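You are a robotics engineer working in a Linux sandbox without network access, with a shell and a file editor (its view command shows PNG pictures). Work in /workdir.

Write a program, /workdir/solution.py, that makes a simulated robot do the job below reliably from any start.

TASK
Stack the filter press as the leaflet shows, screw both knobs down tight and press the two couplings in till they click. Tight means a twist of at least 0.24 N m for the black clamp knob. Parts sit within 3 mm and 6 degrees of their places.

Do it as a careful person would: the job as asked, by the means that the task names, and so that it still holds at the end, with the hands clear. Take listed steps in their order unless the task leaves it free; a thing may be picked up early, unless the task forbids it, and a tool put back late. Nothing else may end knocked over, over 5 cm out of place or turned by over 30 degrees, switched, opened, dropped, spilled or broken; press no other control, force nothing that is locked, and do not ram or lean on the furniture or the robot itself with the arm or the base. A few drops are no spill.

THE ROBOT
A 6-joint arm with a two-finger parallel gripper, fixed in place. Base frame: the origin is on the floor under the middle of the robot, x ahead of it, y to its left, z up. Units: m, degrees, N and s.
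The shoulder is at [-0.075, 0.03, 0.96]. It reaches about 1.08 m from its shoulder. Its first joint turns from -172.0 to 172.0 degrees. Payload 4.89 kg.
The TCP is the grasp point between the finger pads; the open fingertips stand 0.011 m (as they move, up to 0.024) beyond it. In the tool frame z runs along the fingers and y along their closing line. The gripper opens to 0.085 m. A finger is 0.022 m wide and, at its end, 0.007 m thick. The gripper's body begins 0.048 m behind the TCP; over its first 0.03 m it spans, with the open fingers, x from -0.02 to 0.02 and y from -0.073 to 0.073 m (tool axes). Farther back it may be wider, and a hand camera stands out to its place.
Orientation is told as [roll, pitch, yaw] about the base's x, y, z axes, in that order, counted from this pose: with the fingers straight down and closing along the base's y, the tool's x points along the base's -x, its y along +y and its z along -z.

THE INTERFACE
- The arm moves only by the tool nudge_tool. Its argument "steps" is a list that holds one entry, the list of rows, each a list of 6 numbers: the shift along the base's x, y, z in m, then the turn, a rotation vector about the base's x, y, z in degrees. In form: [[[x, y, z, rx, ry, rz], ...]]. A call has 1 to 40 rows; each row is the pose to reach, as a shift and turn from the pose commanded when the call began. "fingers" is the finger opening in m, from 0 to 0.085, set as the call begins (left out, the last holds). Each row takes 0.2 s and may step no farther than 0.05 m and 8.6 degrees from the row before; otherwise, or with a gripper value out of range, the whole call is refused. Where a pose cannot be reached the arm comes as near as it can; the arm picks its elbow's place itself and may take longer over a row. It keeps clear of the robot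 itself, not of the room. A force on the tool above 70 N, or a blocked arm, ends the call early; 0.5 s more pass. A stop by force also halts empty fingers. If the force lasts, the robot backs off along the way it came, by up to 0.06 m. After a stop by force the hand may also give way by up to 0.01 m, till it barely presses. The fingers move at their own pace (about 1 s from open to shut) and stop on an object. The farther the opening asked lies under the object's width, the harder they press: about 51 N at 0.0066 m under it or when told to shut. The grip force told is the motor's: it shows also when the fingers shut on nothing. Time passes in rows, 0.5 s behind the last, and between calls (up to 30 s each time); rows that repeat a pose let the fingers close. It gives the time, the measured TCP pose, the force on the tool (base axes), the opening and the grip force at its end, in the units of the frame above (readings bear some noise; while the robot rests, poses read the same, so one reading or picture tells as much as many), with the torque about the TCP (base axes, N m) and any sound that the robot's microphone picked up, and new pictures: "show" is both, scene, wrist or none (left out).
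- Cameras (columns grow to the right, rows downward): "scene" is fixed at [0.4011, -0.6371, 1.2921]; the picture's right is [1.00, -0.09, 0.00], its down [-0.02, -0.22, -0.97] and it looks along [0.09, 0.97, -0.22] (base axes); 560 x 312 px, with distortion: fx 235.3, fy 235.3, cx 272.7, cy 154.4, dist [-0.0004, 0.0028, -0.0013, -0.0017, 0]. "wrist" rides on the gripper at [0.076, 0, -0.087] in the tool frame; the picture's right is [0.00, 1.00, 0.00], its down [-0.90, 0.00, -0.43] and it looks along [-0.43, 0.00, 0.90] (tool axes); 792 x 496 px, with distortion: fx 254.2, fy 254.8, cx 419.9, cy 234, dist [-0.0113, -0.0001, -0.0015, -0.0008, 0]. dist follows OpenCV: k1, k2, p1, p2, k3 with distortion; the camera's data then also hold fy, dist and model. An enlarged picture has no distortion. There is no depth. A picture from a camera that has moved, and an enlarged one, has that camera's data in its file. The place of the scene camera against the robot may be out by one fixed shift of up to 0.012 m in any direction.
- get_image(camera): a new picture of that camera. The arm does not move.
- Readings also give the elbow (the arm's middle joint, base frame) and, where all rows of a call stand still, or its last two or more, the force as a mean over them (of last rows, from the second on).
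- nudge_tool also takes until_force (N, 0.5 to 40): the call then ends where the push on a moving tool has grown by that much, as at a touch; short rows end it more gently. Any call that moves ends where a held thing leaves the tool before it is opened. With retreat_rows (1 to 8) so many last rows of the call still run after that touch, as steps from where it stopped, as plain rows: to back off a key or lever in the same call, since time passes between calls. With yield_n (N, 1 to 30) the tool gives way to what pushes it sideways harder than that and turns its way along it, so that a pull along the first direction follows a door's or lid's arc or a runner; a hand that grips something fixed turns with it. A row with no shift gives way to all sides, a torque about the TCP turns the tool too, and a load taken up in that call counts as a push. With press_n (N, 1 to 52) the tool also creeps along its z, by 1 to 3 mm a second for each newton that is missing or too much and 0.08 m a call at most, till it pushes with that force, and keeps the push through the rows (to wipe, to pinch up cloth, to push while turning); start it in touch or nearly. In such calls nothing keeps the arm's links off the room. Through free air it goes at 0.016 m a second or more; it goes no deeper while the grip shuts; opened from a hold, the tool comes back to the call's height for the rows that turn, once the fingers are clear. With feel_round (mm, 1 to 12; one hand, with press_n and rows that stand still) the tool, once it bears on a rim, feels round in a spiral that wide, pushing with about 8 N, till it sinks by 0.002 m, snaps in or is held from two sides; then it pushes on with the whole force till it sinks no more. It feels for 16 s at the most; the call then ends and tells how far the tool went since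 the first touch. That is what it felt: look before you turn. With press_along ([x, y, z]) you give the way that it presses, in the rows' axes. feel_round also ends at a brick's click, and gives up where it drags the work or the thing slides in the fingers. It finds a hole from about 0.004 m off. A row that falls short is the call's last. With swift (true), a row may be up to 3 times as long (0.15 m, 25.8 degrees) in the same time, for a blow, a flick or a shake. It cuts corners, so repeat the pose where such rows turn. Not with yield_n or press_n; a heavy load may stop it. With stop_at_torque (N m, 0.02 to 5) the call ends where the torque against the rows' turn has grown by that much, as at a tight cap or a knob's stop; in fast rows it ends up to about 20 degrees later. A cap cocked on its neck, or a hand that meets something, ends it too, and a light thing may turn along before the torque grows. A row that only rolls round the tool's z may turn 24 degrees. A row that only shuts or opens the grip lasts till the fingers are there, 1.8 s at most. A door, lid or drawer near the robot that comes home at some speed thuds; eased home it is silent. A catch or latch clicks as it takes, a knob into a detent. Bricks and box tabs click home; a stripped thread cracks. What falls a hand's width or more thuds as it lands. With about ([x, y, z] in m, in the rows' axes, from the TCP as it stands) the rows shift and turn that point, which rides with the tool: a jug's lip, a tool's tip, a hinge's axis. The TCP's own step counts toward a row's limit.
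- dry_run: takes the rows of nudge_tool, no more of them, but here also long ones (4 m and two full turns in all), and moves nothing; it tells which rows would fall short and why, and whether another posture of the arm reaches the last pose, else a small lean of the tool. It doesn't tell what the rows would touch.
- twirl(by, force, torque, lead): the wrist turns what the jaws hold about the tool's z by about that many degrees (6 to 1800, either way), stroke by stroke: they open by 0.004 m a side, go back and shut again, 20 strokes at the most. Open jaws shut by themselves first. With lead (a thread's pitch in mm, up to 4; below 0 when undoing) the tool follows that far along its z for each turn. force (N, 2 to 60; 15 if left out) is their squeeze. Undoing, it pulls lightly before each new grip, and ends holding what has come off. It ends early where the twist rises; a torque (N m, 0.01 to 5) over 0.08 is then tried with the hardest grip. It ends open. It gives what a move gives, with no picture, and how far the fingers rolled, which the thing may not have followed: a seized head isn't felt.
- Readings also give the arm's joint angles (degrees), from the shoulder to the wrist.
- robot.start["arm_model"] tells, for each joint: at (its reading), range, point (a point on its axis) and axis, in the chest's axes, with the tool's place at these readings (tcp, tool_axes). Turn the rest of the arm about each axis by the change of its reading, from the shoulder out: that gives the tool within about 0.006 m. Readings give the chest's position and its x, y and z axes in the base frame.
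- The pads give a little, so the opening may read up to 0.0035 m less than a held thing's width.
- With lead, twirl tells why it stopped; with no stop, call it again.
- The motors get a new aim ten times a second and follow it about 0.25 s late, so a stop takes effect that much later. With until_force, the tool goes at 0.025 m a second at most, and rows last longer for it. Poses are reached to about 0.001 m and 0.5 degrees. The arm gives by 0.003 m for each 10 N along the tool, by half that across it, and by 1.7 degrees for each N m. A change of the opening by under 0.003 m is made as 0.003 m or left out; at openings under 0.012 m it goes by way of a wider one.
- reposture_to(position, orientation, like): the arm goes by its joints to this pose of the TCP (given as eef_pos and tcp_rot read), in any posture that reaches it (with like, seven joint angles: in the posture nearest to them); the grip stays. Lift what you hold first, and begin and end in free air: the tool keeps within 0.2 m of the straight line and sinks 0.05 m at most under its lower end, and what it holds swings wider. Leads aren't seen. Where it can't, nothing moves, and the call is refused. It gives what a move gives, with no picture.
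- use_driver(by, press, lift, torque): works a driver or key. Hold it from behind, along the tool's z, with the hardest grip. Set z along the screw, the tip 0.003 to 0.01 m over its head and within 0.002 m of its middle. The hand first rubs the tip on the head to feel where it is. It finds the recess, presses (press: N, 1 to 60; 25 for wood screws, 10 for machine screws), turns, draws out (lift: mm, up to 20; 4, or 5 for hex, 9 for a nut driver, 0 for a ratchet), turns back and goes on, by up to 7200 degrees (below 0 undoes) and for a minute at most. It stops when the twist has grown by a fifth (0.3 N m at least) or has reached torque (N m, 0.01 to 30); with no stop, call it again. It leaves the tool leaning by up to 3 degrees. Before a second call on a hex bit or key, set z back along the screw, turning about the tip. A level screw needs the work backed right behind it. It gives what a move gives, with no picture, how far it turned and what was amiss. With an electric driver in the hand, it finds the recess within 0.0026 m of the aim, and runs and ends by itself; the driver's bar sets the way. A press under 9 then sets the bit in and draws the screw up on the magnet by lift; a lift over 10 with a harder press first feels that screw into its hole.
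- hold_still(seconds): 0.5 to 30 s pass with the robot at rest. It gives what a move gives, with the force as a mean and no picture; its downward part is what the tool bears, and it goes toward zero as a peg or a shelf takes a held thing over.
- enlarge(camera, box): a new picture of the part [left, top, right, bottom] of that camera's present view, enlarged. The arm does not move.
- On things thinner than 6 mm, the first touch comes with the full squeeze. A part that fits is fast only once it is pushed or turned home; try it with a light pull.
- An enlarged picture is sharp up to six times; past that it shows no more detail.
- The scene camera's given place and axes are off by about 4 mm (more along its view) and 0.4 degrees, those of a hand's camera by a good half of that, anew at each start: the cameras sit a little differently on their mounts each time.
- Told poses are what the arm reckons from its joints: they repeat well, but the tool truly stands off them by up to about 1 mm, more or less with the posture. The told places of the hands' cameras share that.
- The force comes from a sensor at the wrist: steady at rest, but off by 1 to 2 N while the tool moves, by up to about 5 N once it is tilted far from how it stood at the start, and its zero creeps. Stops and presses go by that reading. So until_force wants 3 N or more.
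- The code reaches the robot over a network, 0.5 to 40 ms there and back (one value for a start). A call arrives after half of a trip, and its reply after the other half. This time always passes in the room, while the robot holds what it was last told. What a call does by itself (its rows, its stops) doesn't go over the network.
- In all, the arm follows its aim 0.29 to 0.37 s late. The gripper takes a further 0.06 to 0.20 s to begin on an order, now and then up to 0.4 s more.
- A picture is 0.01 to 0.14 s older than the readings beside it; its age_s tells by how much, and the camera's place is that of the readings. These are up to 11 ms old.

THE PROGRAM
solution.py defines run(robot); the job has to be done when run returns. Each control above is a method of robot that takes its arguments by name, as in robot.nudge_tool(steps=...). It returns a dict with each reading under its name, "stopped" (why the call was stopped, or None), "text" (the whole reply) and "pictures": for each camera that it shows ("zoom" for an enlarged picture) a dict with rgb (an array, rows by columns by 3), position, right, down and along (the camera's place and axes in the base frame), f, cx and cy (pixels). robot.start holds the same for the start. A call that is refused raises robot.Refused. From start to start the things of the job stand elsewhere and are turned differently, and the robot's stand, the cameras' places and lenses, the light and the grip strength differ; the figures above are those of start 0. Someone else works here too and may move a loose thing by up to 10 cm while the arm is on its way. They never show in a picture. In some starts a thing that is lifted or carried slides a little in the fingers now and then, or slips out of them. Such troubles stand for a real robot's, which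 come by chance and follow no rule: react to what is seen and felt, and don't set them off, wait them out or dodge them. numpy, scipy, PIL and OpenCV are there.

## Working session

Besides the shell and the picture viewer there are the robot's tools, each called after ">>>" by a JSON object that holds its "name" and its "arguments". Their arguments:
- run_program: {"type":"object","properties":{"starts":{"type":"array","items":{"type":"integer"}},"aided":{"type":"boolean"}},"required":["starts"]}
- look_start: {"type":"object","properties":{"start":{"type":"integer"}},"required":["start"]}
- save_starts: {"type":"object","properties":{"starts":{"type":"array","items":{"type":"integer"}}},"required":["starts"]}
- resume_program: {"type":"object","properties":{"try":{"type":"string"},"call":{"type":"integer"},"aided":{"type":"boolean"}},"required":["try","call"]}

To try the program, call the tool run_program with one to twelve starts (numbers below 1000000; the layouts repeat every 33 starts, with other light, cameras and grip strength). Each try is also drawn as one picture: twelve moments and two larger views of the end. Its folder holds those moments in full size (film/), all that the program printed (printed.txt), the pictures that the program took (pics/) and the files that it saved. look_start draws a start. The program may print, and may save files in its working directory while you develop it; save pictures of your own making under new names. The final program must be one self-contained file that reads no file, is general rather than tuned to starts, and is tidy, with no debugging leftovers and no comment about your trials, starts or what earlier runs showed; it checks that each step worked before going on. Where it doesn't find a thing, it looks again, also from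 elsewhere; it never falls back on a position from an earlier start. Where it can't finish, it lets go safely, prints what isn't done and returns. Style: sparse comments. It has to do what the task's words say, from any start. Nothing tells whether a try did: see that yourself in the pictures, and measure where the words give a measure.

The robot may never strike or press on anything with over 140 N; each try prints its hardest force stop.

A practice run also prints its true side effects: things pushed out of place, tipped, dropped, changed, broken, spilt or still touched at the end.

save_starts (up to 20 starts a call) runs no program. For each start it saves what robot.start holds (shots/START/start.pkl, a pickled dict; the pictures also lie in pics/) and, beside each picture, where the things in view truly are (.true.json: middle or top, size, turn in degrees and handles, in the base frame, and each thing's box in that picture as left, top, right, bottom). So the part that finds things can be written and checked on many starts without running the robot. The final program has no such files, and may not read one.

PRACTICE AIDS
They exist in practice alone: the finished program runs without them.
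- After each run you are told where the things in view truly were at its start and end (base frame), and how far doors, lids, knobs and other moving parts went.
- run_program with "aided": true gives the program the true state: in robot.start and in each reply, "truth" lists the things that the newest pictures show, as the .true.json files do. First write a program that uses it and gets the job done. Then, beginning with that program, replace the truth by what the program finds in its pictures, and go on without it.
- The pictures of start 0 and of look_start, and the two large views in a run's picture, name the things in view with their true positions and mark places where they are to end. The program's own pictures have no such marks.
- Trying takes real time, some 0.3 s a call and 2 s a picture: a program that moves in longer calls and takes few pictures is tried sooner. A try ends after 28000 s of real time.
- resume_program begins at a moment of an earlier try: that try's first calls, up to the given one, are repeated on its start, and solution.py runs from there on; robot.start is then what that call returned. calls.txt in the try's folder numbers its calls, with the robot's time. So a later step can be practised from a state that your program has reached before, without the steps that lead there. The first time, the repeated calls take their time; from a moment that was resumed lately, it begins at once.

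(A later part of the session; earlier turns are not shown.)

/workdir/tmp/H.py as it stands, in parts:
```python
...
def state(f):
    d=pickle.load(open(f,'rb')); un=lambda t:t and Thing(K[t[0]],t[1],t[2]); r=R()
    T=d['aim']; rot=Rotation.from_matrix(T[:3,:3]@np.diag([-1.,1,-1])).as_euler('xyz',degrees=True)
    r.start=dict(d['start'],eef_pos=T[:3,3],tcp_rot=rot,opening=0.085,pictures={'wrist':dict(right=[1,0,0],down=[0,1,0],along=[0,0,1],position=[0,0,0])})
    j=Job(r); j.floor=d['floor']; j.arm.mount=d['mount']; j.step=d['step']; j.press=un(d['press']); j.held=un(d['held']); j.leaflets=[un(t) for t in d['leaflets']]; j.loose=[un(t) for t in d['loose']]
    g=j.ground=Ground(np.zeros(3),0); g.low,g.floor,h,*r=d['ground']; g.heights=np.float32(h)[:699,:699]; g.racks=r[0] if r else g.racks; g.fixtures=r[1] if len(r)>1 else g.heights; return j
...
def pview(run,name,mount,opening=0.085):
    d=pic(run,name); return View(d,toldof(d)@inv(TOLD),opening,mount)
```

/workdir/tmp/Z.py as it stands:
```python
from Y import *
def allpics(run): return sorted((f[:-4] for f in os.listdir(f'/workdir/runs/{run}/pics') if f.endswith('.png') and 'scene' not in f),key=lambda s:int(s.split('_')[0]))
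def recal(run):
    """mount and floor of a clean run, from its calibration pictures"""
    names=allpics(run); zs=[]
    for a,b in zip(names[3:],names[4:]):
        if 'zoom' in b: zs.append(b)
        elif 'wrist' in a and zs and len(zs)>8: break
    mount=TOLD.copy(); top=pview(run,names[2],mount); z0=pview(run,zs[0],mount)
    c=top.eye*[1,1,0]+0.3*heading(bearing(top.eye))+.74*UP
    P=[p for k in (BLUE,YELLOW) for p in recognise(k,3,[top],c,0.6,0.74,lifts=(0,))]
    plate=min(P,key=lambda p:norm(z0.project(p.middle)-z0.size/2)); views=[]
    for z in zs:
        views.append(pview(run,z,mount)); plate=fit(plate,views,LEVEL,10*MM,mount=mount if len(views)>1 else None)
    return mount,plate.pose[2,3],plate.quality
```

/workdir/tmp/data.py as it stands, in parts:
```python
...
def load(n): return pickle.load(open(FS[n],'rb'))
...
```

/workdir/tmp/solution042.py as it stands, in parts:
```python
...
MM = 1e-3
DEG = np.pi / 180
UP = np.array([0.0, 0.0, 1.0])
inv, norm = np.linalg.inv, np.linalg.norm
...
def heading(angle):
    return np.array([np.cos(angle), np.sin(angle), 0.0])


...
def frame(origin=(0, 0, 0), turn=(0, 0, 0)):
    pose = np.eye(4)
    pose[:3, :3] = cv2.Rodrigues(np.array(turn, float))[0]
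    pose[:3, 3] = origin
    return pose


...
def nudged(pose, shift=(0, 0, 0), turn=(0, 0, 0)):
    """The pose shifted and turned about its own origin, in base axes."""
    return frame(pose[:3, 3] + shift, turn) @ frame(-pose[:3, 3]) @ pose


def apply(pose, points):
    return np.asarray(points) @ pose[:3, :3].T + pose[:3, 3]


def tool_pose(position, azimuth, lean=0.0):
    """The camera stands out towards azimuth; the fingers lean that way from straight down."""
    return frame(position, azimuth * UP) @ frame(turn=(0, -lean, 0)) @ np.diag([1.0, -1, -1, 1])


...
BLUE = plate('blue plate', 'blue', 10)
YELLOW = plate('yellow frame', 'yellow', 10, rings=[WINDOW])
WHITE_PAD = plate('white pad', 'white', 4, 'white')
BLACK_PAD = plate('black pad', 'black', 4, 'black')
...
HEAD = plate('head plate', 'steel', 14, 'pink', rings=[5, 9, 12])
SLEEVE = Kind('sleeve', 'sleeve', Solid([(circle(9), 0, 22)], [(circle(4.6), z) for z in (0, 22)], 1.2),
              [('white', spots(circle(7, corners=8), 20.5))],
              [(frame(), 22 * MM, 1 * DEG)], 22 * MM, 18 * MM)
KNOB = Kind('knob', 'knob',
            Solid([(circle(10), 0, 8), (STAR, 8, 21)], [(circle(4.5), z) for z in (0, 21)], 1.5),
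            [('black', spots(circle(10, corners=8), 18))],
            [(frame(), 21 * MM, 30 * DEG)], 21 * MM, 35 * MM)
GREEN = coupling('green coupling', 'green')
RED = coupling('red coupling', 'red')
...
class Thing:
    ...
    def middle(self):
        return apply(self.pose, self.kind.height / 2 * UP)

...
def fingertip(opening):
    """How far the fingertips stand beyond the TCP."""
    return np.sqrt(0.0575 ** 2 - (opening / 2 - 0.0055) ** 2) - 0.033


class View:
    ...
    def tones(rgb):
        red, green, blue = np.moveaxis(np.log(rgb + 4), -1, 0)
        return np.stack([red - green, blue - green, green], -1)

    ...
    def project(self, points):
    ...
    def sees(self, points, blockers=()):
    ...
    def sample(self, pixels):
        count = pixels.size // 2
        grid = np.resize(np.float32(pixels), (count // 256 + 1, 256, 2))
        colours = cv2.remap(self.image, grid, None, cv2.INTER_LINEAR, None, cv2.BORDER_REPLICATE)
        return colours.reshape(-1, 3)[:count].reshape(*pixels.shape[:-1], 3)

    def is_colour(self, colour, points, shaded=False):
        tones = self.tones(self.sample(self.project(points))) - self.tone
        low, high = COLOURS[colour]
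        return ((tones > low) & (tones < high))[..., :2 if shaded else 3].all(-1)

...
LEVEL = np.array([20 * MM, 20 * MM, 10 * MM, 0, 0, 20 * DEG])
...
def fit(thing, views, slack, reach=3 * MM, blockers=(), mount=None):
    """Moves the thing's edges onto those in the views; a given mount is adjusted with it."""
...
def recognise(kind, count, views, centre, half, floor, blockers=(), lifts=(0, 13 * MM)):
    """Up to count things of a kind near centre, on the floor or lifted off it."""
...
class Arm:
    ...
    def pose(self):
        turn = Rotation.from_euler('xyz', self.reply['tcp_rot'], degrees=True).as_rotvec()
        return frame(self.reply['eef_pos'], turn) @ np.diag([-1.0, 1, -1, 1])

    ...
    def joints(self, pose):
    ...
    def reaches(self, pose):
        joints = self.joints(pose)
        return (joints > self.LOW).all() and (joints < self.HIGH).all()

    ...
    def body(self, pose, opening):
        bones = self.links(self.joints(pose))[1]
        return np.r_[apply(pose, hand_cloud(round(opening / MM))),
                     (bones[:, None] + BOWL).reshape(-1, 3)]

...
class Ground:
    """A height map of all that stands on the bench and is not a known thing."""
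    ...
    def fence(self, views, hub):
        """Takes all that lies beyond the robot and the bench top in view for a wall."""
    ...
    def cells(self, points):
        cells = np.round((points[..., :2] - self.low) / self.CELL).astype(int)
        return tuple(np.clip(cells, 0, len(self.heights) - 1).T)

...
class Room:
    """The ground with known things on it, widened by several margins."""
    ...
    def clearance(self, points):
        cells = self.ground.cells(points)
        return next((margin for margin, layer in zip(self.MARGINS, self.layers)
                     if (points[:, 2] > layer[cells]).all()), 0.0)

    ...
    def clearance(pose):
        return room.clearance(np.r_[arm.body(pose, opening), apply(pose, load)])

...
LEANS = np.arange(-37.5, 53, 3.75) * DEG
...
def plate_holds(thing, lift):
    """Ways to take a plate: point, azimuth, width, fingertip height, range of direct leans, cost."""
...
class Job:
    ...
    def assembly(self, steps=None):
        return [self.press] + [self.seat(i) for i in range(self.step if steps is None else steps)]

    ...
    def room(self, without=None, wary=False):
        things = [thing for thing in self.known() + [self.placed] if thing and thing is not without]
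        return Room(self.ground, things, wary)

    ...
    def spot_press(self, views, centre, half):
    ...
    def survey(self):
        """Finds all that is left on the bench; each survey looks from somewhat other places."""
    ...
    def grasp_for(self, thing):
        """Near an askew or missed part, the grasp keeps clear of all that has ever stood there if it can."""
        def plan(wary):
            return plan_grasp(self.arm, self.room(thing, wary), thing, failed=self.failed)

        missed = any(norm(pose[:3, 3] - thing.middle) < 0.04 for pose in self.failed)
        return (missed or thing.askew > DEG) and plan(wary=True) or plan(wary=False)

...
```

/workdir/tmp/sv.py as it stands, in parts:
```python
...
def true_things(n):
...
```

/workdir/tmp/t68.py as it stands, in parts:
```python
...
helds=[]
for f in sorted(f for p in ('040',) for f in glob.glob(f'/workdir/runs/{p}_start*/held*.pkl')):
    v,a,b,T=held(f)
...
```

```bash
cd /workdir/tmp && cat > t71.py <<'EOF'
from Z import *
run=sys.argv[1]
names=[n for n in allpics(run) if 'wrist' in n]
z=[json.load(open(f'/workdir/runs/{run}/pics/{n}.json'))['position'][2] for n in names]
groups=[]; i=12
while i+6<=len(z):
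    if min(z[i:i+6])>1.13 and np.ptp(z[i:i+6])<0.04: groups.append(names[i:i+6]); i+=6
    else: i+=1
for g in groups: print(g)
EOF
python3 t71.py 042_start60; python3 t71.py 042_start57; cat mt.py
```

```text
['060_wrist', '062_wrist', '065_wrist', '067_wrist', '070_wrist', '072_wrist']
['075_wrist', '078_wrist', '082_wrist', '085_wrist', '089_wrist', '092_wrist']
['258_wrist', '260_wrist', '262_wrist', '264_wrist', '266_wrist', '268_wrist']
['271_wrist', '274_wrist', '277_wrist', '280_wrist', '283_wrist', '286_wrist']
['348_wrist', '350_wrist', '352_wrist', '354_wrist', '356_wrist', '358_wrist']
['361_wrist', '364_wrist', '367_wrist', '370_wrist', '373_wrist', '376_wrist']
['529_wrist', '531_wrist', '533_wrist', '535_wrist', '537_wrist', '539_wrist']
['542_wrist', '545_wrist', '548_wrist', '551_wrist', '554_wrist', '557_wrist']
['604_wrist', '606_wrist', '608_wrist', '611_wrist', '613_wrist', '615_wrist']
['064_wrist', '066_wrist', '069_wrist', '071_wrist', '074_wrist', '076_wrist']
['432_wrist', '435_wrist', '437_wrist', '439_wrist', '441_wrist', '443_wrist']
['464_wrist', '466_wrist', '468_wrist', '470_wrist', '472_wrist', '474_wrist']
['529_wrist', '531_wrist', '533_wrist', '535_wrist', '537_wrist', '539_wrist']
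['634_wrist', '636_wrist', '638_wrist', '640_wrist', '642_wrist', '644_wrist']
['706_wrist', '708_wrist', '710_wrist', '712_wrist', '714_wrist', '716_wrist']
['759_wrist', '761_wrist', '763_wrist', '765_wrist', '767_wrist', '769_wrist']
['851_wrist', '853_wrist', '856_wrist', '858_wrist', '860_wrist', '862_wrist']
import sys,cv2,numpy as np,glob
# usage: mt.py cols width files...
cols,w=int(sys.argv[1]),int(sys.argv[2]); fs=sys.argv[3:]
h=int(w*0.626); ims=[]
for f in fs:
    a=cv2.imread(f); a=cv2.resize(a,(w,h),interpolation=cv2.INTER_AREA if a.shape[1]>w else cv2.INTER_CUBIC); cv2.putText(a,f.split('/')[-1][:-4],(4,14),0,0.45,(0,255,255),1); ims.append(a)
while len(ims)%cols: ims.append(ims[0]*0)
cv2.imwrite('/workdir/tmp/m.png',np.vstack([np.hstack(ims[i:i+cols]) for i in range(0,len(ims),cols)]))
```

```bash
cd /workdir/runs/042_start60/pics && python3 /workdir/tmp/mt.py 2 792 260_wrist.png 266_wrist.png 350_wrist.png 356_wrist.png 531_wrist.png 537_wrist.png; ls | grep -E '^(2[4-9][0-9]|3[0-9][0-9])_.*png' | tr '\n' ' '
```

```text
241_wrist.png 242_zoom.png 249_wrist.png 250_zoom.png 258_wrist.png 260_wrist.png 262_wrist.png 264_wrist.png 266_wrist.png 268_wrist.png 271_wrist.png 272_zoom.png 274_wrist.png 275_zoom.png 277_wrist.png 278_zoom.png 280_wrist.png 281_zoom.png 283_wrist.png 284_zoom.png 286_wrist.png 287_zoom.png 290_wrist.png 291_zoom.png 293_wrist.png 294_zoom.png 296_wrist.png 297_zoom.png 300_wrist.png 301_zoom.png 308_wrist.png 309_zoom.png 311_wrist.png 312_zoom.png 318_wrist.png 319_zoom.png 326_wrist.png 327_zoom.png 330_wrist.png 331_zoom.png 339_wrist.png 340_zoom.png 341_wrist.png 342_zoom.png 348_wrist.png 350_wrist.png 352_wrist.png 354_wrist.png 356_wrist.png 358_wrist.png 361_wrist.png 362_zoom.png 364_wrist.png 365_zoom.png 367_wrist.png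 368_zoom.png 370_wrist.png 371_zoom.png 373_wrist.png 374_zoom.png 376_wrist.png 377_zoom.png 380_wrist.png 381_zoom.png 383_wrist.png 384_zoom.png 386_wrist.png 387_zoom.png 390_wrist.png 391_zoom.png 397_wrist.png 398_zoom.png 
```

View /workdir/tmp/m.png

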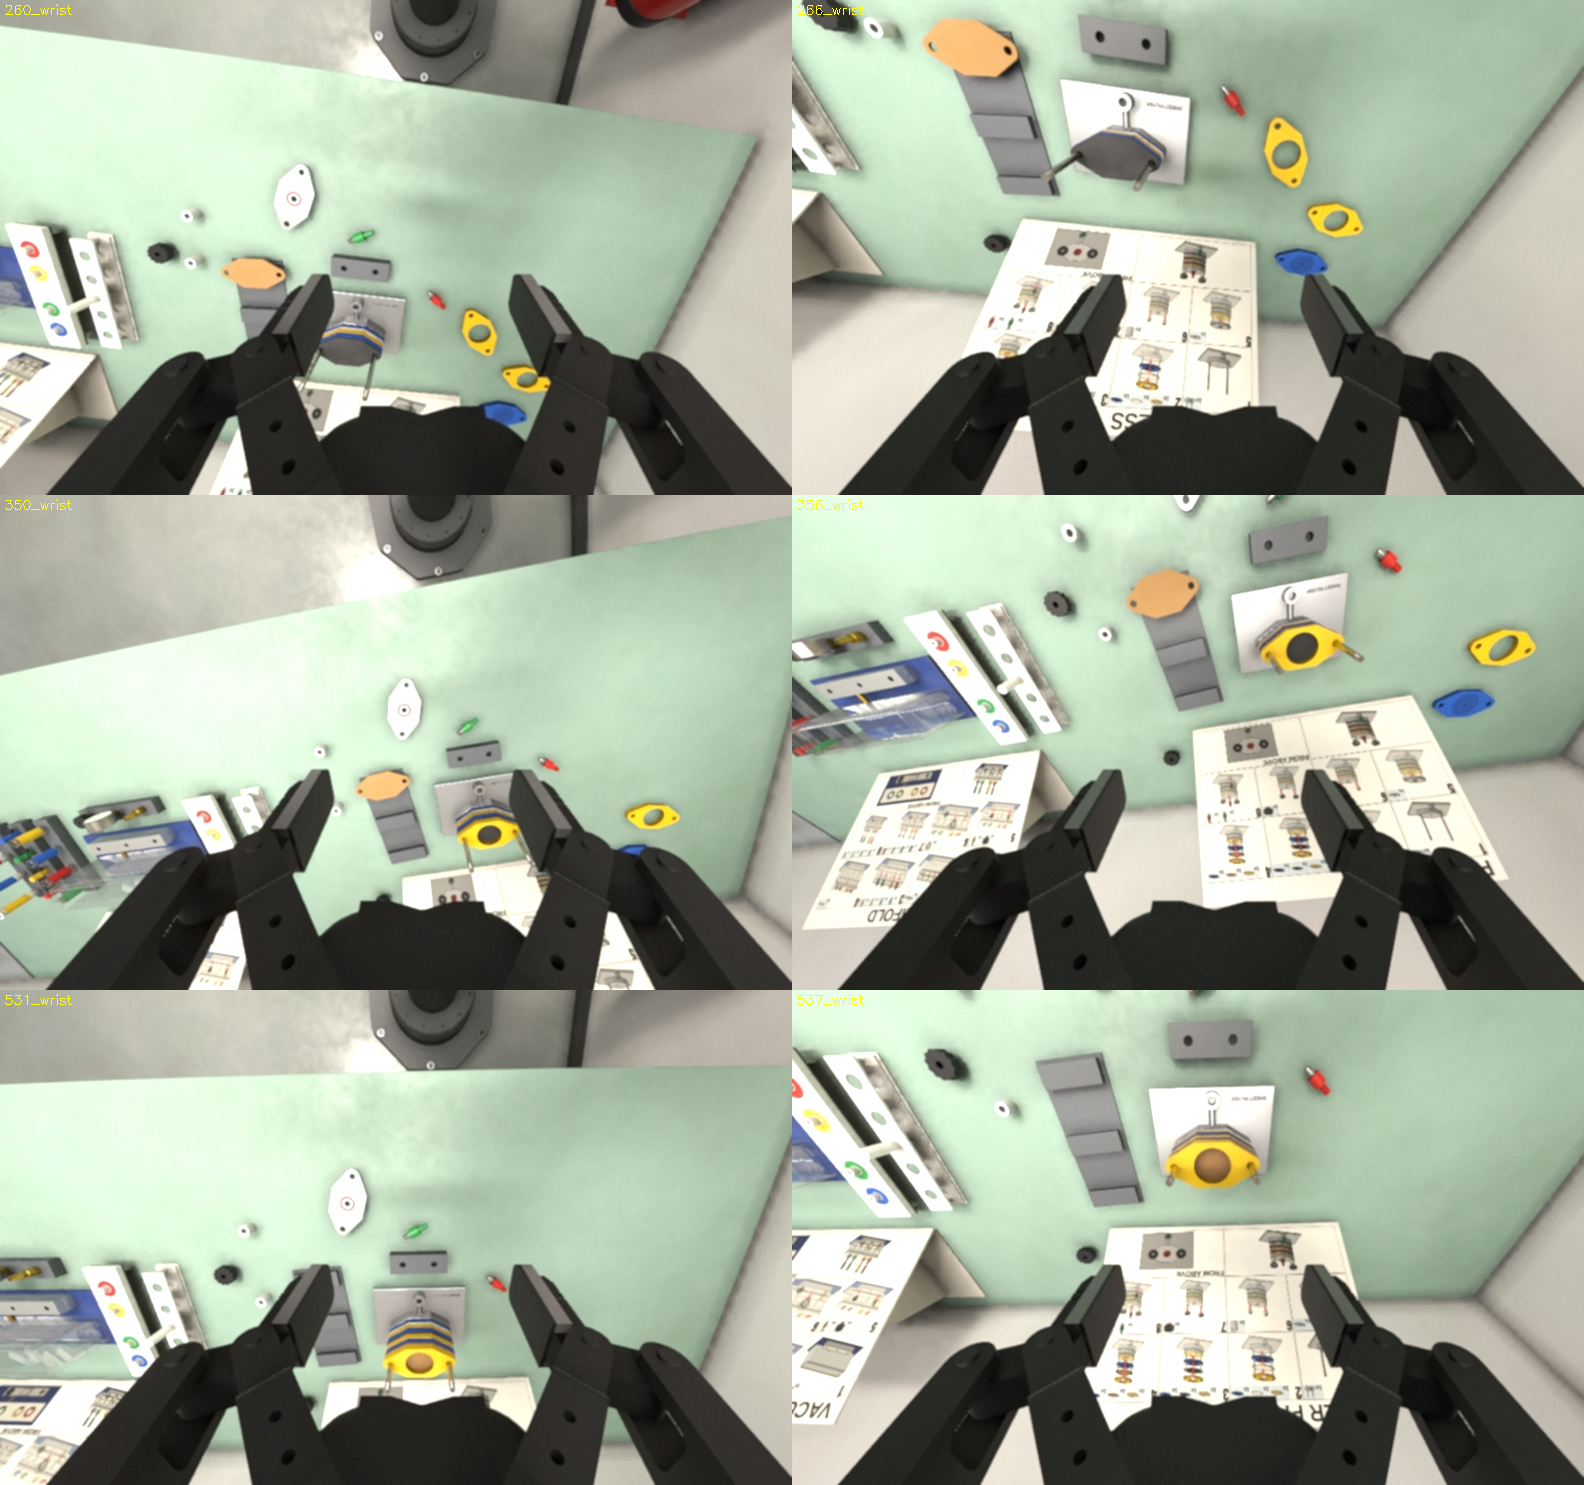

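```bash
cd /workdir/tmp && cat > t72.py <<'EOF'
from Z import *
run='042_start60'
mount,floor,q=recal(run); print(floor,q)
G=[[60,62,65,67,70,72],[258,260,262,264,266,268],[348,350,352,354,356,358],[529,531,533,535,537,539]]
c=np.array([0.615,0.53,floor])
for g in G:
    views=[pview(run,f'{n:03d}_wrist',mount) for n in g]
    print(g)
    for kind,n in ((HEAD,1),(BLUE,3),(SLEEVE,2),(KNOB,2),(RED,1),(GREEN,1),(YELLOW,3)):
        print('  ',kind.name,[(round(float(t.quality),2),(t.middle*1e3).round().tolist()) for t in recognise(kind,n,views,c,0.55,floor)])
    t=fit(Thing(HEAD,frame((0.538,0.295,floor),29*DEG*UP)),views,LEVEL,5*MM); print('   head fit',t.quality,t.middle)
    for v in views:
        for colour,pts in HEAD.probes:
            P=apply(t.pose,pts); s=v.sees(P)
            if s.any(): print('     ',colour,s.sum(),v.is_colour(colour,P)[s].mean().round(2),np.median(v.tones(v.sample(v.project(P[s])))-v.tone,0).round(2),np.median(v.sample(v.project(P[s])),0).round(),v.tone.round(2))
EOF
export OMP_NUM_THREADS=1; python3 t72.py
```

```text
0.7399679665564506 0.9906617945594803
[60, 62, 65, 67, 70, 72]
   head plate [(0.78, [538.0, 295.0, 747.0])]
   blue plate [(0.95, [539.0, 685.0, 745.0]), (0.93, [386.0, 410.0, 745.0]), (0.93, [523.0, 904.0, 745.0])]
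   sleeve [(0.75, [692.0, 210.0, 752.0]), (0.7, [756.0, 265.0, 752.0])]
   knob [(0.75, [789.0, 220.0, 750.0]), (0.73, [951.0, 510.0, 751.0])]
   red coupling [(0.6, [469.0, 583.0, 748.0])]
   green coupling [(0.67, [498.0, 408.0, 747.0])]
   yellow frame [(0.92, [432.0, 850.0, 746.0]), (0.91, [260.0, 593.0, 745.0]), (0.9, [415.0, 695.0, 746.0])]
   head fit 0.7718832891246684 [0.538  0.2946 0.7468]
      steel 12 1.0 [0.12 0.12 0.17] [255. 255. 253.] [-0.12 -0.13  5.39]
      pink 8 0.62 [ 0.26  0.09 -0.02] [243. 210. 204.] [-0.12 -0.13  5.39]
      steel 12 1.0 [0.12 0.13 0.2 ] [255. 255. 255.] [-0.12 -0.13  5.35]
      pink 8 0.25 [0.25 0.12 0.02] [245. 212. 211.] [-0.12 -0.13  5.35]
      steel 12 1.0 [0.13 0.11 0.02] [243. 241. 237.] [-0.12 -0.13  5.48]
      pink 8 1.0 [ 0.37  0.08 -0.21] [244. 189. 180.] [-0.12 -0.13  5.48]
[258, 260, 262, 264, 266, 268]
   head plate [(0.83, [538.0, 295.0, 747.0])]
   blue plate [(0.96, [523.0, 904.0, 745.0])]
   sleeve [(0.64, [756.0, 266.0, 752.0]), (0.62, [692.0, 210.0, 752.0])]
   knob [(0.77, [951.0, 510.0, 751.0]), (0.64, [788.0, 220.0, 751.0])]
   red coupling [(0.61, [469.0, 584.0, 749.0])]
   green coupling [(0.67, [498.0, 408.0, 748.0])]
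   yellow frame [(0.95, [432.0, 850.0, 746.0]), (0.9, [446.0, 693.0, 746.0])]
   head fit 0.8324808184143222 [0.5382 0.2948 0.7471]
      steel 12 1.0 [0.13 0.11 0.19] [254. 253. 249.] [-0.12 -0.13  5.35]
      pink 8 1.0 [ 0.32  0.09 -0.04] [242. 198. 192.] [-0.12 -0.13  5.35]
      steel 12 1.0 [0.12 0.13 0.1 ] [255. 255. 255.] [-0.12 -0.13  5.46]
      pink 8 0.0 [ 0.2   0.11 -0.03] [245. 224. 220.] [-0.12 -0.13  5.46]
      steel 12 1.0 [ 0.14  0.09 -0.03] [230. 225. 217.] [-0.12 -0.13  5.46]
      pink 8 1.0 [ 0.46  0.07 -0.3 ] [242. 170. 161.] [-0.12 -0.13  5.46]
[348, 350, 352, 354, 356, 358]
   head plate []
   blue plate [(0.91, [523.0, 905.0, 744.0])]
   sleeve [(0.72, [787.0, 297.0, 752.0]), (0.61, [537.0, 293.0, 756.0])]
   knob [(0.81, [951.0, 510.0, 751.0]), (0.77, [789.0, 220.0, 750.0])]
   red coupling [(0.7, [469.0, 584.0, 748.0])]
   green coupling [(0.64, [498.0, 408.0, 748.0])]
   yellow frame [(0.92, [432.0, 850.0, 745.0])]
   head fit 0.8065359477124183 [0.5379 0.2939 0.7476]
      steel 12 1.0 [0.13 0.11 0.09] [247. 244. 240.] [-0.12 -0.13  5.42]
      pink 8 1.0 [ 0.35  0.08 -0.14] [243. 193. 185.] [-0.12 -0.13  5.42]
      steel 12 1.0 [0.12 0.13 0.15] [255. 255. 255.] [-0.12 -0.13  5.41]
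      pink 8 0.0 [0.18 0.11 0.06] [247. 233. 229.] [-0.12 -0.13  5.41]
      steel 12 1.0 [0.12 0.13 0.14] [255. 255. 254.] [-0.12 -0.13  5.41]
      pink 8 0.0 [0.17 0.11 0.06] [247. 235. 230.] [-0.12 -0.13  5.41]
[529, 531, 533, 535, 537, 539]
   head plate [(0.74, [538.0, 295.0, 747.0])]
   blue plate []
   sleeve [(0.67, [787.0, 297.0, 752.0]), (0.65, [690.0, 201.0, 752.0])]
   knob [(0.74, [789.0, 220.0, 751.0]), (0.68, [951.0, 510.0, 751.0])]
   red coupling [(0.67, [469.0, 584.0, 748.0])]
   green coupling [(0.67, [498.0, 408.0, 747.0])]
   yellow frame []
   head fit 0.7389033942558747 [0.538  0.2947 0.747 ]
      steel 12 1.0 [0.12 0.11 0.14] [255. 255. 252.] [-0.12 -0.13  5.41]
      pink 8 0.88 [ 0.3   0.09 -0.08] [241. 202. 195.] [-0.12 -0.13  5.41]
      steel 12 1.0 [0.12 0.13 0.16] [255. 255. 255.] [-0.12 -0.13  5.4 ]
      pink 8 0.0 [0.19 0.12 0.04] [245. 227. 225.] [-0.12 -0.13  5.4 ]
      steel 12 1.0 [ 0.13  0.09 -0.02] [237. 233. 224.] [-0.12 -0.13  5.48]
      pink 8 1.0 [ 0.44  0.08 -0.3 ] [241. 174. 165.] [-0.12 -0.13  5.48]
```

```bash
cd /workdir/tmp && cat sv.py; echo; echo ----; cat H.py; ls ../runs | sed 's/_start.*//' | uniq -c | tail -14
```

```text
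import sys,os,re; sys.path.insert(0,'/workdir/tmp')
from H import *
def first_survey(run):
    log=open(f'/workdir/runs/{run}/log.txt').read()
    m=re.search(r'calibrate floor ([\d.]+)',log)
    j=state(sorted(glob.glob(f'/workdir/runs/{run}/state*.pkl'))[0])
    names=sorted((f[:-4] for f in os.listdir(f'/workdir/runs/{run}/pics') if f.endswith('wrist.png')),key=lambda s:int(s.split('_')[0]))
    allp=set(os.listdir(f'/workdir/runs/{run}/pics'))
    zoomed=lambda n: f'{int(n.split("_")[0])+1:03d}_zoom.png' in allp
    for i in range(3,len(names)):
        if not any(zoomed(n) for n in names[i:i+6]) and zoomed(names[i+6]) : break
    return j,[pview(run,n,j.arm.mount) for n in names[i:i+6]],names[:i]
def true_things(n):
    out=[]
    for u in truth(load(n%33)):
        k=NAMES.get(u['name'])
        if k is None: continue
        pose=frame(u['centre'],u['yaw']*DEG*UP)
        if k.form=='coupling': continue
        out.append(Thing(k,pose@frame(-k.height/2*UP)))
    return out

----
import sys; sys.path.insert(0,'/workdir/tmp')
from S import *
K={k.name:k for k in RECIPE+[PRESS,LEAFLET]}
def held(f):
    pic,pose,op,mount,name,before,after,truth=pickle.load(open(f,'rb'))
    return View(pic,pose,op,mount),Thing(K[name],before),Thing(K[name],after),truth
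def meas(f):
    pic,pose,op,mount,name,guess,bl,truth,im,told,focal,centre,dist=pickle.load(open(f,'rb'))
    z=View(pic,pose,op,mount); w=copy(z); w.image=np.float32(im); w.told=told; w.focal=focal; w.centre=centre; w.distortion=dist; w.size=np.array(im.shape[1::-1]); w.remount(mount); w.tone=w.bench_tone()
    return z,w,Thing(K[name],guess),[Thing(K[a],b) for a,b in bl],truth
def show(ims,cols=3,w=520):
    ims=[cv2.resize(i,(w,int(w*.626)),interpolation=cv2.INTER_AREA) for i in ims]
    while len(ims)%cols: ims.append(ims[0]*0)
    cv2.imwrite('/workdir/tmp/m.png',np.vstack([np.hstack(ims[i:i+cols]) for i in range(0,len(ims),cols)])[...,::-1])
def meas2(f):
    pic,pose,op,mount,name,guess,bl,truth,im,told,focal,centre,dist=pickle.load(open(f,'rb'))
    z=View(pic,pose,op,mount); w=copy(z); w.image=np.float32(im); w.focal=focal; w.centre=centre; w.distortion=dist; w.size=np.array(im.shape[1::-1]); w.tone=w.bench_tone()
    return z,w,Thing(K[name],guess),[Thing(K[a],b) for a,b in bl],truth
class R: pass
def state(f):
    d=pickle.load(open(f,'rb')); un=lambda t:t and Thing(K[t[0]],t[1],t[2]); r=R()
    T=d['aim']; rot=Rotation.from_matrix(T[:3,:3]@np.diag([-1.,1,-1])).as_euler('xyz',degrees=True)
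    r.start=dict(d['start'],eef_pos=T[:3,3],tcp_rot=rot,opening=0.085,pictures={'wrist':dict(right=[1,0,0],down=[0,1,0],along=[0,0,1],position=[0,0,0])})
    j=Job(r); j.floor=d['floor']; j.arm.mount=d['mount']; j.step=d['step']; j.press=un(d['press']); j.held=un(d['held']); j.leaflets=[un(t) for t in d['leaflets']]; j.loose=[un(t) for t in d['loose']]
    g=j.ground=Ground(np.zeros(3),0); g.low,g.floor,h,*r=d['ground']; g.heights=np.float32(h)[:699,:699]; g.racks=r[0] if r else g.racks; g.fixtures=r[1] if len(r)>1 else g.heights; return j
import json
from PIL import Image
def pic(run,name):
    d=json.load(open(f'/workdir/runs/{run}/pics/{name}.json')); d['rgb']=np.array(Image.open(f'/workdir/runs/{run}/pics/{name}.png').convert('RGB')); return d
TOLD=frame((0.076,0,-0.087))@frame(turn=Rotation.from_matrix(np.c_[[0,1,0],[-0.9026,0,-0.4304],[-0.4304,0,0.9026]]).as_rotvec())
def pview(run,name,mount,opening=0.085):
    d=pic(run,name); return View(d,toldof(d)@inv(TOLD),opening,mount)
     12 028
      1 029
      1 030
      1 031
      1 032
      1 033
     12 034
     12 035
     12 036
     12 037
     12 038
     12 040
      1 041
     12 042
```

```bash
cd /workdir/tmp && cat > t73.py <<'EOF'
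from Z import *
from sv import true_things
runs=sorted(os.path.basename(r) for p in ('034','035','036','037','038','040','042') for r in glob.glob(f'/workdir/runs/{p}_start*'))[int(sys.argv[1])::2]
out={}
for run in runs:
    try:
        st=sorted(glob.glob(f'/workdir/runs/{run}/state*.pkl'))
        if st: d=pickle.load(open(st[0],'rb')); mount,floor=d['mount'],d['floor']
        else: mount,floor,q=recal(run)
        names=[n for n in allpics(run) if 'wrist' in n]
        z=[json.load(open(f'/workdir/runs/{run}/pics/{n}.json'))['position'][2] for n in names]
        allp=set(allpics(run)); zoomed=[f'{int(n.split("_")[0])+1:03d}_zoom' in allp for n in names]
        groups=[]; i=10
        while i+6<=len(z):
            if min(z[i:i+6])>1.13 and np.ptp(z[i:i+6])<0.04 and not any(zoomed[i:i+6]): groups.append(names[i:i+6]); i+=6
            else: i+=1
        out[run]=(mount,floor,groups); print(run,len(groups),flush=True)
    except Exception as e: print(run,'ERR',repr(e))
pickle.dump(out,open(f'census{sys.argv[1]}.pkl','wb'))
EOF
export OMP_NUM_THREADS=1; (python3 t73.py 0 > o0.txt & python3 t73.py 1 > o1.txt; wait); cat o0.txt o1.txt | tr '\n' ';'
```

```text
034_start11 2;034_start15 8;034_start18 0;034_start20 12;034_start3 4;034_start5 3;035_start12 12;035_start17 14;035_start19 14;035_start21 5;035_start23 12;035_start25 10;036_start1 12;036_start13 8;036_start15 9;036_start27 10;036_start29 0;036_start31 9;037_start0 5;037_start10 11;037_start14 7;037_start26 5;037_start29 5;037_start6 9;038_start33 2;038_start36 2;038_start40 2;038_start44 3;038_start48 2;038_start50 5;040_start34 2;040_start39 5;040_start43 2;040_start47 3;040_start53 13;040_start55 1;042_start57 8;042_start59 4;042_start61 1;042_start63 3;042_start65 1;042_start67 2;034_start13 14;034_start17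 ERR IndexError('list index out of range');034_start19 0;034_start27 10;034_start32 13;034_start7 2;035_start16 18;035_start18 10;035_start2 11;035_start22 10;035_start24 8;035_start8 9;036_start10 5;036_start14 6;036_start20 2;036_start28 10;036_start30 10;036_start32 20;037_start1 9;037_start13 12;037_start20 13;037_start27 7;037_start4 7;037_start9 12;038_start35 1;038_start38 5;038_start41 2;038_start45 2;038_start49 2;038_start52 3;040_start37 2;040_start42 2;040_start46 7;040_start51 4;040_start54 4;040_start56 1;042_start58 1;042_start60 5;042_start62 2;042_start64 3;042_start66 1;042_start68 1;
```

```bash
cd /workdir/tmp && cat > t74.py <<'EOF'
from Z import *
from sv import true_things
C={**pickle.load(open('census0.pkl','rb')),**pickle.load(open('census1.pkl','rb'))}
rows=[]
for run in sorted(C)[int(sys.argv[1])::2]:
    mount,floor,groups=C[run]
    if not groups: continue
    n=int(run.split('start')[1]); T=true_things(n)
    views=[pview(run,x,mount) for x in groups[0]]
    for t in T:
        f=fit(t,views,LEVEL,3*MM)
        if norm(f.middle-t.middle)>4*MM or f.quality<0.45: rows.append((run,t.kind.name,-1,[])); continue
        pr=[]
        for colour,pts in t.kind.probes:
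            P=apply(f.pose,pts); vs=[]; tones=[]
            for v in views:
                s=v.sees(P)
                if s.any(): vs.append(v.is_colour(colour,P)[s]); tones.append(np.median(v.tones(v.sample(v.project(P[s])))-v.tone,0))
            pr.append((colour,np.concatenate(vs).mean() if vs else -1,[round(float(x.mean()),2) for x in vs],np.array(tones)))
        rows.append((run,t.kind.name,f.quality,pr))
pickle.dump(rows,open(f'votes{sys.argv[1]}.pkl','wb'))
EOF
export OMP_NUM_THREADS=1; (python3 t74.py 0 & python3 t74.py 1; wait); cat > t75.py <<'EOF'
import pickle,numpy as np,collections
np.set_printoptions(precision=2,suppress=True,linewidth=200)
R=pickle.load(open('votes0.pkl','rb'))+pickle.load(open('votes1.pkl','rb'))
by=collections.defaultdict(list)
for r in R: by[r[1]].append(r)
for k,rs in by.items():
    ok=[r for r in rs if r[2]>0]; q=np.array([r[2] for r in ok])
    print(k,len(rs),'unfit',[r[0] for r in rs if r[2]<0],'q min %.2f p5 %.2f med %.2f'%(q.min(),np.percentile(q,5),np.median(q)))
    for r in ok:
        for c,m,vs,t in r[3]:
            if m<0.72: print('    ',r[0],'q%.2f'%r[2],c,'%.2f'%m,vs,t.tolist() and np.round(t,2).tolist() if m<0.62 else '')
EOF
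python3 t75.py | cut -c1-260
```

```text
blue plate 240 unfit [] q min 0.86 p5 0.90 med 0.95
white pad 80 unfit [] q min 0.72 p5 0.81 med 0.89
yellow frame 240 unfit [] q min 0.81 p5 0.89 med 0.94
black pad 80 unfit [] q min 0.55 p5 0.62 med 0.72
brown pad 80 unfit [] q min 0.76 p5 0.81 med 0.87
head plate 80 unfit ['037_start29'] q min 0.74 p5 0.76 med 0.88
     042_start60 q0.77 pink 0.62 [0.62, 0.25, 1.0] 
sleeve 160 unfit [] q min 0.68 p5 0.75 med 0.87
knob 160 unfit ['035_start18'] q min 0.59 p5 0.70 med 0.80
```

```bash
cd /workdir/tmp && cat > RP.py <<'EOF'
from Z import *
C={**pickle.load(open('census0.pkl','rb')),**pickle.load(open('census1.pkl','rb'))}
START=pickle.load(open(sorted(glob.glob('/workdir/runs/040_start34/state*.pkl'))[0],'rb'))
def job_for(run):
    n=int(run.split('start')[1]); mount,floor,groups=C[run]
    j=state(sorted(glob.glob('/workdir/runs/040_start34/state*.pkl'))[0]); j.floor=floor; j.arm.mount=mount; j.press=None; j.step=0; j.held=None
    top=[pview(run,x,mount) for x in [n for n in allpics(run) if 'wrist' in n][1:3]]
    j.spot_press(top[:1],j.arm.hub+0.75*heading(10*DEG),0.65); j.spot_press(top[1:],j.press.middle,0.25)
    j.bounds=Room(Ground(j.press.middle,floor).fence(top,j.arm.hub),j.assembly()); j.ground=Ground(j.press.middle,floor)
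    return j
def replay(j,run,k,step):
    mount,floor,groups=C[run]; views=iter([pview(run,x,mount) for x in groups[k]])
    j.step=step; j.can_look_from=lambda p:True; j.look_from=lambda p:next(views); j.survey()
def hmap(j,room,centre,half=0.2,pts=None):
    h=room.heights; a,b=j.ground.cells(np.array(centre)[None]); r=int(half/j.ground.CELL); a,b=a[0],b[0]
    im=cv2.applyColorMap(np.uint8(np.clip(np.sqrt(h/0.3),0,1)*255),cv2.COLORMAP_VIRIDIS)
    if pts is not None:
        c=j.ground.cells(pts); bad=pts[:,2]<=room.layers[-1][c]; im[c[0][bad],c[1][bad]]=(0,0,255)
    return cv2.resize(im[max(0,a-r):a+r,max(0,b-r):b+r],(500,500),interpolation=cv2.INTER_NEAREST)
EOF
cat > t76.py <<'EOF'
from RP import *
run='042_start60'; j=job_for(run); ims=[]
for k,step in ((0,0),(1,5),(2,6)):
    replay(j,run,k,step)
    t=min((t for t in j.loose if t.kind is BLUE),key=lambda t:norm(t.middle[:2]-[.523,.904])); j.step=6
    j.loose=[u for u in j.loose if u is t or u.kind not in (BLUE,WHITE_PAD,BLACK_PAD) and (u.kind is not YELLOW or u.middle[1]>0.8)]
    g=j.grasp_for(t); print(k,t.middle,t.askew/DEG,[(l.quality,l.middle) for l in j.leaflets],g and (g.cost,g.width,g.opening,g.height,np.arccos(-g.pose[2,2])/DEG,j.room(t).clearance(j.arm.body(g.pose,g.opening))))
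    if g: G=g
    ims.append(hmap(j,j.room(t),t.middle,pts=j.arm.body(G.pose,G.opening) if 'G' in dir() else None))
cv2.imwrite('m.png',np.hstack(ims))
EOF
export OMP_NUM_THREADS=1; python3 t76.py
```

```text
0 [0.5234 0.9039 0.745 ] 0.0 [(np.float64(0.9696969696969697), array([0.7216, 0.6598, 0.7451]))] (np.float64(31.403920752870622), 0.0686, 0.0846, np.float64(0.0015), np.float64(29.99999999999999), 0.002)
1 [0.5232 0.9042 0.745 ] 0.0 [(np.float64(0.9957805907172996), array([0.7214, 0.6598, 0.7455]))] (np.float64(33.414295957555744), 0.0686, 0.0766, np.float64(0.0015), np.float64(29.99999999999999), 0.002)
2 [0.5235 0.9051 0.745 ] 0.0 [(np.float64(1.0), array([0.7223, 0.6593, 0.7453]))] (np.float64(48.91118769781622), 0.0686, 0.0846, np.float64(0.0015), np.float64(30.000000000000018), 0.0009000000000000001)
```

View /workdir/tmp/m.png

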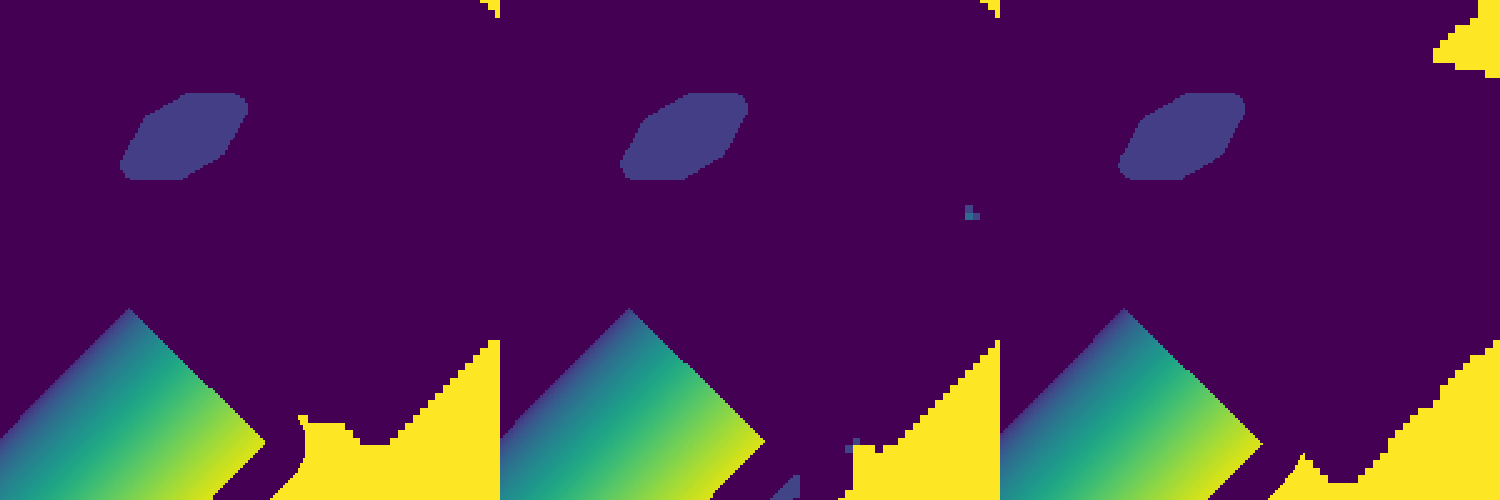

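```bash
cd /workdir/tmp && cat t56.py; cat >> t76.py <<'EOF'
j.loose=[t]; g=j.grasp_for(t); print('alone',g.cost,j.room(t).clearance(j.arm.body(g.pose,g.opening)))
EOF
export OMP_NUM_THREADS=1; python3 t76.py | tail -1
```

```text
from Y import *
import collections
def first_states():
    out={}
    for run in sorted(glob.glob('/workdir/runs/03[4-7]_start*')):
        n=int(run.split('start')[1])
        for f in sorted(glob.glob(run+'/state*.pkl')):
            d=pickle.load(open(f,'rb'))
            if d['step']==0 and len(d['loose'])==16 and d['leaflets'] and 'bounds' in d and len(d['ground'])>3: out[n]=f; break
            if d['step']>0: break
    return out
def load_job(f):
    j=state(f); d=pickle.load(open(f,'rb')); w=Ground(np.zeros(3),j.floor); w.low=j.ground.low; w.heights=np.float32(d['bounds']); j.bounds=Room(w,[j.press]); return j
PIC=pic('038_start38','062_wrist')
def fake(j,pose):
    v=copy(V0); v.tool=pose; v.remount(j.arm.mount); return v
V0=View(PIC,frame(),0.085,frame())
def survey_poses(j,k):
    azimuth = bearing(j.press.middle - j.arm.hub) + (0, 9, -9)[k % 3] * DEG
    height = (0.36, 0.32)[k % 2]
    return [p for p in [j.outlook(azimuth + turn * DEG, radius, height, lean * DEG) for turn, radius, lean in ((-24, 0.52, 8), (0, 0.52, 8), (27, 0.52, 8),(25, 0.76, -8), (0, 0.76, -8), (-22, 0.76, -8))] if j.can_look_from(p)]
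if __name__=='__main__':
    rng=np.random.default_rng(int(sys.argv[1])); F=first_states(); print(sorted(F)); cases=[]; total=0
    for n in sorted(F)[int(sys.argv[1])::2]:
        j=load_job(F[n]); allp=list(j.loose)
        for t in allp:
            if t.kind.form=='plate': continue
            j.step=RECIPE.index(t.kind); j.loose=[u for u in allp if u.kind in RECIPE[j.step:]]
            room=j.room(t); free=cv2.distanceTransform(np.uint8(room.heights==0),cv2.DIST_L2,5)*Ground.CELL
            k=0
            for _ in range(200):
                m=t.carried(frame(rng.uniform(.04,.1)*heading(rng.uniform(0,7))))
                if free[j.ground.cells(m.cloud)].min()<0.010: continue
                k+=1; total+=1
                if norm((m.middle-j.press.middle)[:2])<0.2 or norm((m.middle-j.arm.hub)[:2])>1.05:
                    g=plan_grasp(j.arm,room,m); bl=j.assembly()+j.leaflets
                    vis=[sorted((fake(j,p).sees(m.cloud,bl).mean() for p in survey_poses(j,s)),reverse=True) for s in (1,2,3)]
                    cases.append((n,j.step,pack:=(m.kind.name,m.pose),g and g.cost,vis,apply(inv(j.press.pose),m.middle),norm((m.middle-j.arm.hub)[:2])))
                if k==8: break
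    pickle.dump((total,cases),open(f'mc{sys.argv[1]}.pkl','wb'))
alone 48.91118769781622 0.0009000000000000001
```

```bash
cd /workdir/tmp && cat >> t76.py <<'EOF'
room=j.room(t); P=j.arm.body(g.pose,g.opening); c=j.ground.cells(P)
for m,layer in zip(Room.MARGINS,room.layers):
    bad=P[:,2]<=layer[c]; print(m,bad.sum(),P[bad].mean(0) if bad.any() else '',apply(inv(g.pose),P[bad]).mean(0)*1e3 if bad.any() else '')
print(g.pose, np.degrees(j.arm.joints(g.pose)))
level=t; n=0
for (point, azimuth, width, height, leans, cost), lean in product(plate_holds(level,0), LEANS):
    tip = fingertip(width); back = tip - 11 * MM * min(1, abs(np.tan(lean)))
    position = point - back * np.sin(lean) * heading(azimuth); position[2] = j.floor + height + tip * np.cos(lean) + 11 * MM * abs(np.sin(lean))
    pose = tool_pose(position, azimuth, lean)
    if j.arm.reaches(pose):
        P=j.arm.body(pose,min(width+0.008,0.085)); bad=P[:,2]<=room.layers[2][j.ground.cells(P)]
        print('az %.0f lean %.1f w %.0f up %s clear %.1f'%(azimuth/DEG%360,lean/DEG,width*1e3,j.arm.reaches(nudged(pose,.05*UP)),room.clearance(P)*1e3),apply(inv(pose),P[bad]).mean(0).round(3)*1e3 if bad.any() else '')
EOF
export OMP_NUM_THREADS=1; python3 t76.py | tail -n +4 | cut -c1-150 | head -70
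```

```text
alone 48.91118769781622 0.0009000000000000001
0.014 27 [0.6024 0.8486 0.8319] [ 15.8148 -72.81   -90.4444]
0.008 11 [0.6047 0.846  0.8327] [ 17.8182 -74.8843 -92.5455]
0.004 3 [0.6064 0.842  0.8337] [ 21.     -76.1429 -95.5   ]
0.002 2 [0.6066 0.8403 0.8365] [ 21.     -76.1429 -98.75  ]
0.0009000000000000001 0  
[[ 0.0873 -0.9949 -0.0504  0.524 ]
 [-0.8616 -0.1008  0.4975  0.8999]
 [-0.5     0.     -0.866   0.7615]
 [ 0.      0.      0.      1.    ]] [ 50.1547  85.2881  13.6866 120.961   69.0588 -41.5163]
az 96 lean 30.0 w 69 up True clear 0.9 [-19.  75. -97.]
az 96 lean 33.8 w 69 up True clear 0.0 [ -39.   69. -113.]
az 96 lean 37.5 w 69 up True clear 0.0 [ -67.   63. -146.]
az 96 lean 41.2 w 69 up True clear 0.0 [ -58.   64. -141.]
az 96 lean 45.0 w 69 up True clear 0.0 [ -35.   68. -119.]
az 96 lean 48.8 w 69 up True clear 0.0 [ -79.   59. -173.]
az 96 lean 52.5 w 69 up True clear 0.0 [ -97.   59. -204.]
az 96 lean 30.0 w 69 up True clear 0.0 [-19.  75. -88.]
az 96 lean 33.8 w 69 up True clear 0.0 [ -58.   66. -129.]
az 96 lean 37.5 w 69 up True clear 0.0 [ -61.   64. -139.]
az 96 lean 41.2 w 69 up True clear 0.0 [ -49.   65. -130.]
az 96 lean 45.0 w 69 up True clear 0.0 [ -38.   66. -124.]
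az 96 lean 48.8 w 69 up True clear 0.0 [ -71.   61. -161.]
az 96 lean 52.5 w 69 up True clear 0.0 [ -95.   58. -200.]
az 96 lean 33.8 w 69 up True clear 0.9 [ -84.   61. -165.]
az 96 lean 37.5 w 69 up True clear 0.0 [ -54.   66. -135.]
az 96 lean 41.2 w 69 up True clear 0.0 [ -67.   63. -153.]
az 96 lean 45.0 w 69 up True clear 0.0 [ -58.   63. -150.]
az 96 lean 48.8 w 69 up True clear 0.0 [ -84.   58. -182.]
az 96 lean 52.5 w 69 up True clear 0.0 [-106.   57. -217.]
az 276 lean -37.5 w 69 up True clear 0.0 [  67.  -63. -146.]
az 276 lean -33.8 w 69 up True clear 0.0 [  39.  -69. -113.]
az 276 lean -30.0 w 69 up True clear 0.9 [ 19. -75. -97.]
az 276 lean -37.5 w 69 up True clear 0.0 [  54.  -66. -135.]
az 276 lean -33.8 w 69 up True clear 0.9 [  84.  -61. -165.]
az 276 lean -37.5 w 69 up True clear 0.0 [  61.  -64. -139.]
az 276 lean -33.8 w 69 up True clear 0.0 [  58.  -66. -129.]
az 276 lean -30.0 w 69 up True clear 0.0 [ 19. -75. -88.]
```

```bash
cd /workdir; cd runs/042_start57/pics; ls | grep -E '^(4[2-9][0-9]|5[0-4][0-9]|6[0-9][0-9]|7[0-8][0-9])_.*png' | sed 's/.png//; s/_wrist/w/; s/_zoom/z/' | tr '\n' ' '; python3 /workdir/tmp/mt.py 2 792 435_wrist.png 441_wrist.png 466_wrist.png 472_wrist.png
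```

```text
420w 421z 432w 435w 437w 439w 441w 443w 446w 447z 448w 449z 452w 453z 455w 456z 458w 459z 464w 466w 468w 470w 472w 474w 478w 479z 480w 481z 483w 484z 486w 487z 489w 490z 493w 494z 501w 502z 504w 505z 512w 513z 519w 520z 529w 531w 533w 535w 537w 539w 543w 544z 612w 613z 614w 615z 618w 619z 626w 627z 634w 636w 638w 640w 642w 644w 647w 648z 649w 650z 652w 653z 655w 656z 659w 660z 663w 664z 670w 671z 673w 674z 681w 682z 688w 689z 691w 692z 699w 700z 706w 708w 710w 712w 714w 716w 719w 720z 721w 722z 724w 725z 727w 728z 730w 731z 735w 736z 742w 743z 745w 746z 752w 753z 759w 761w 763w 765w 767w 769w 771w 772z 775w 776z 778w 779z 782w 783z 789w 
```

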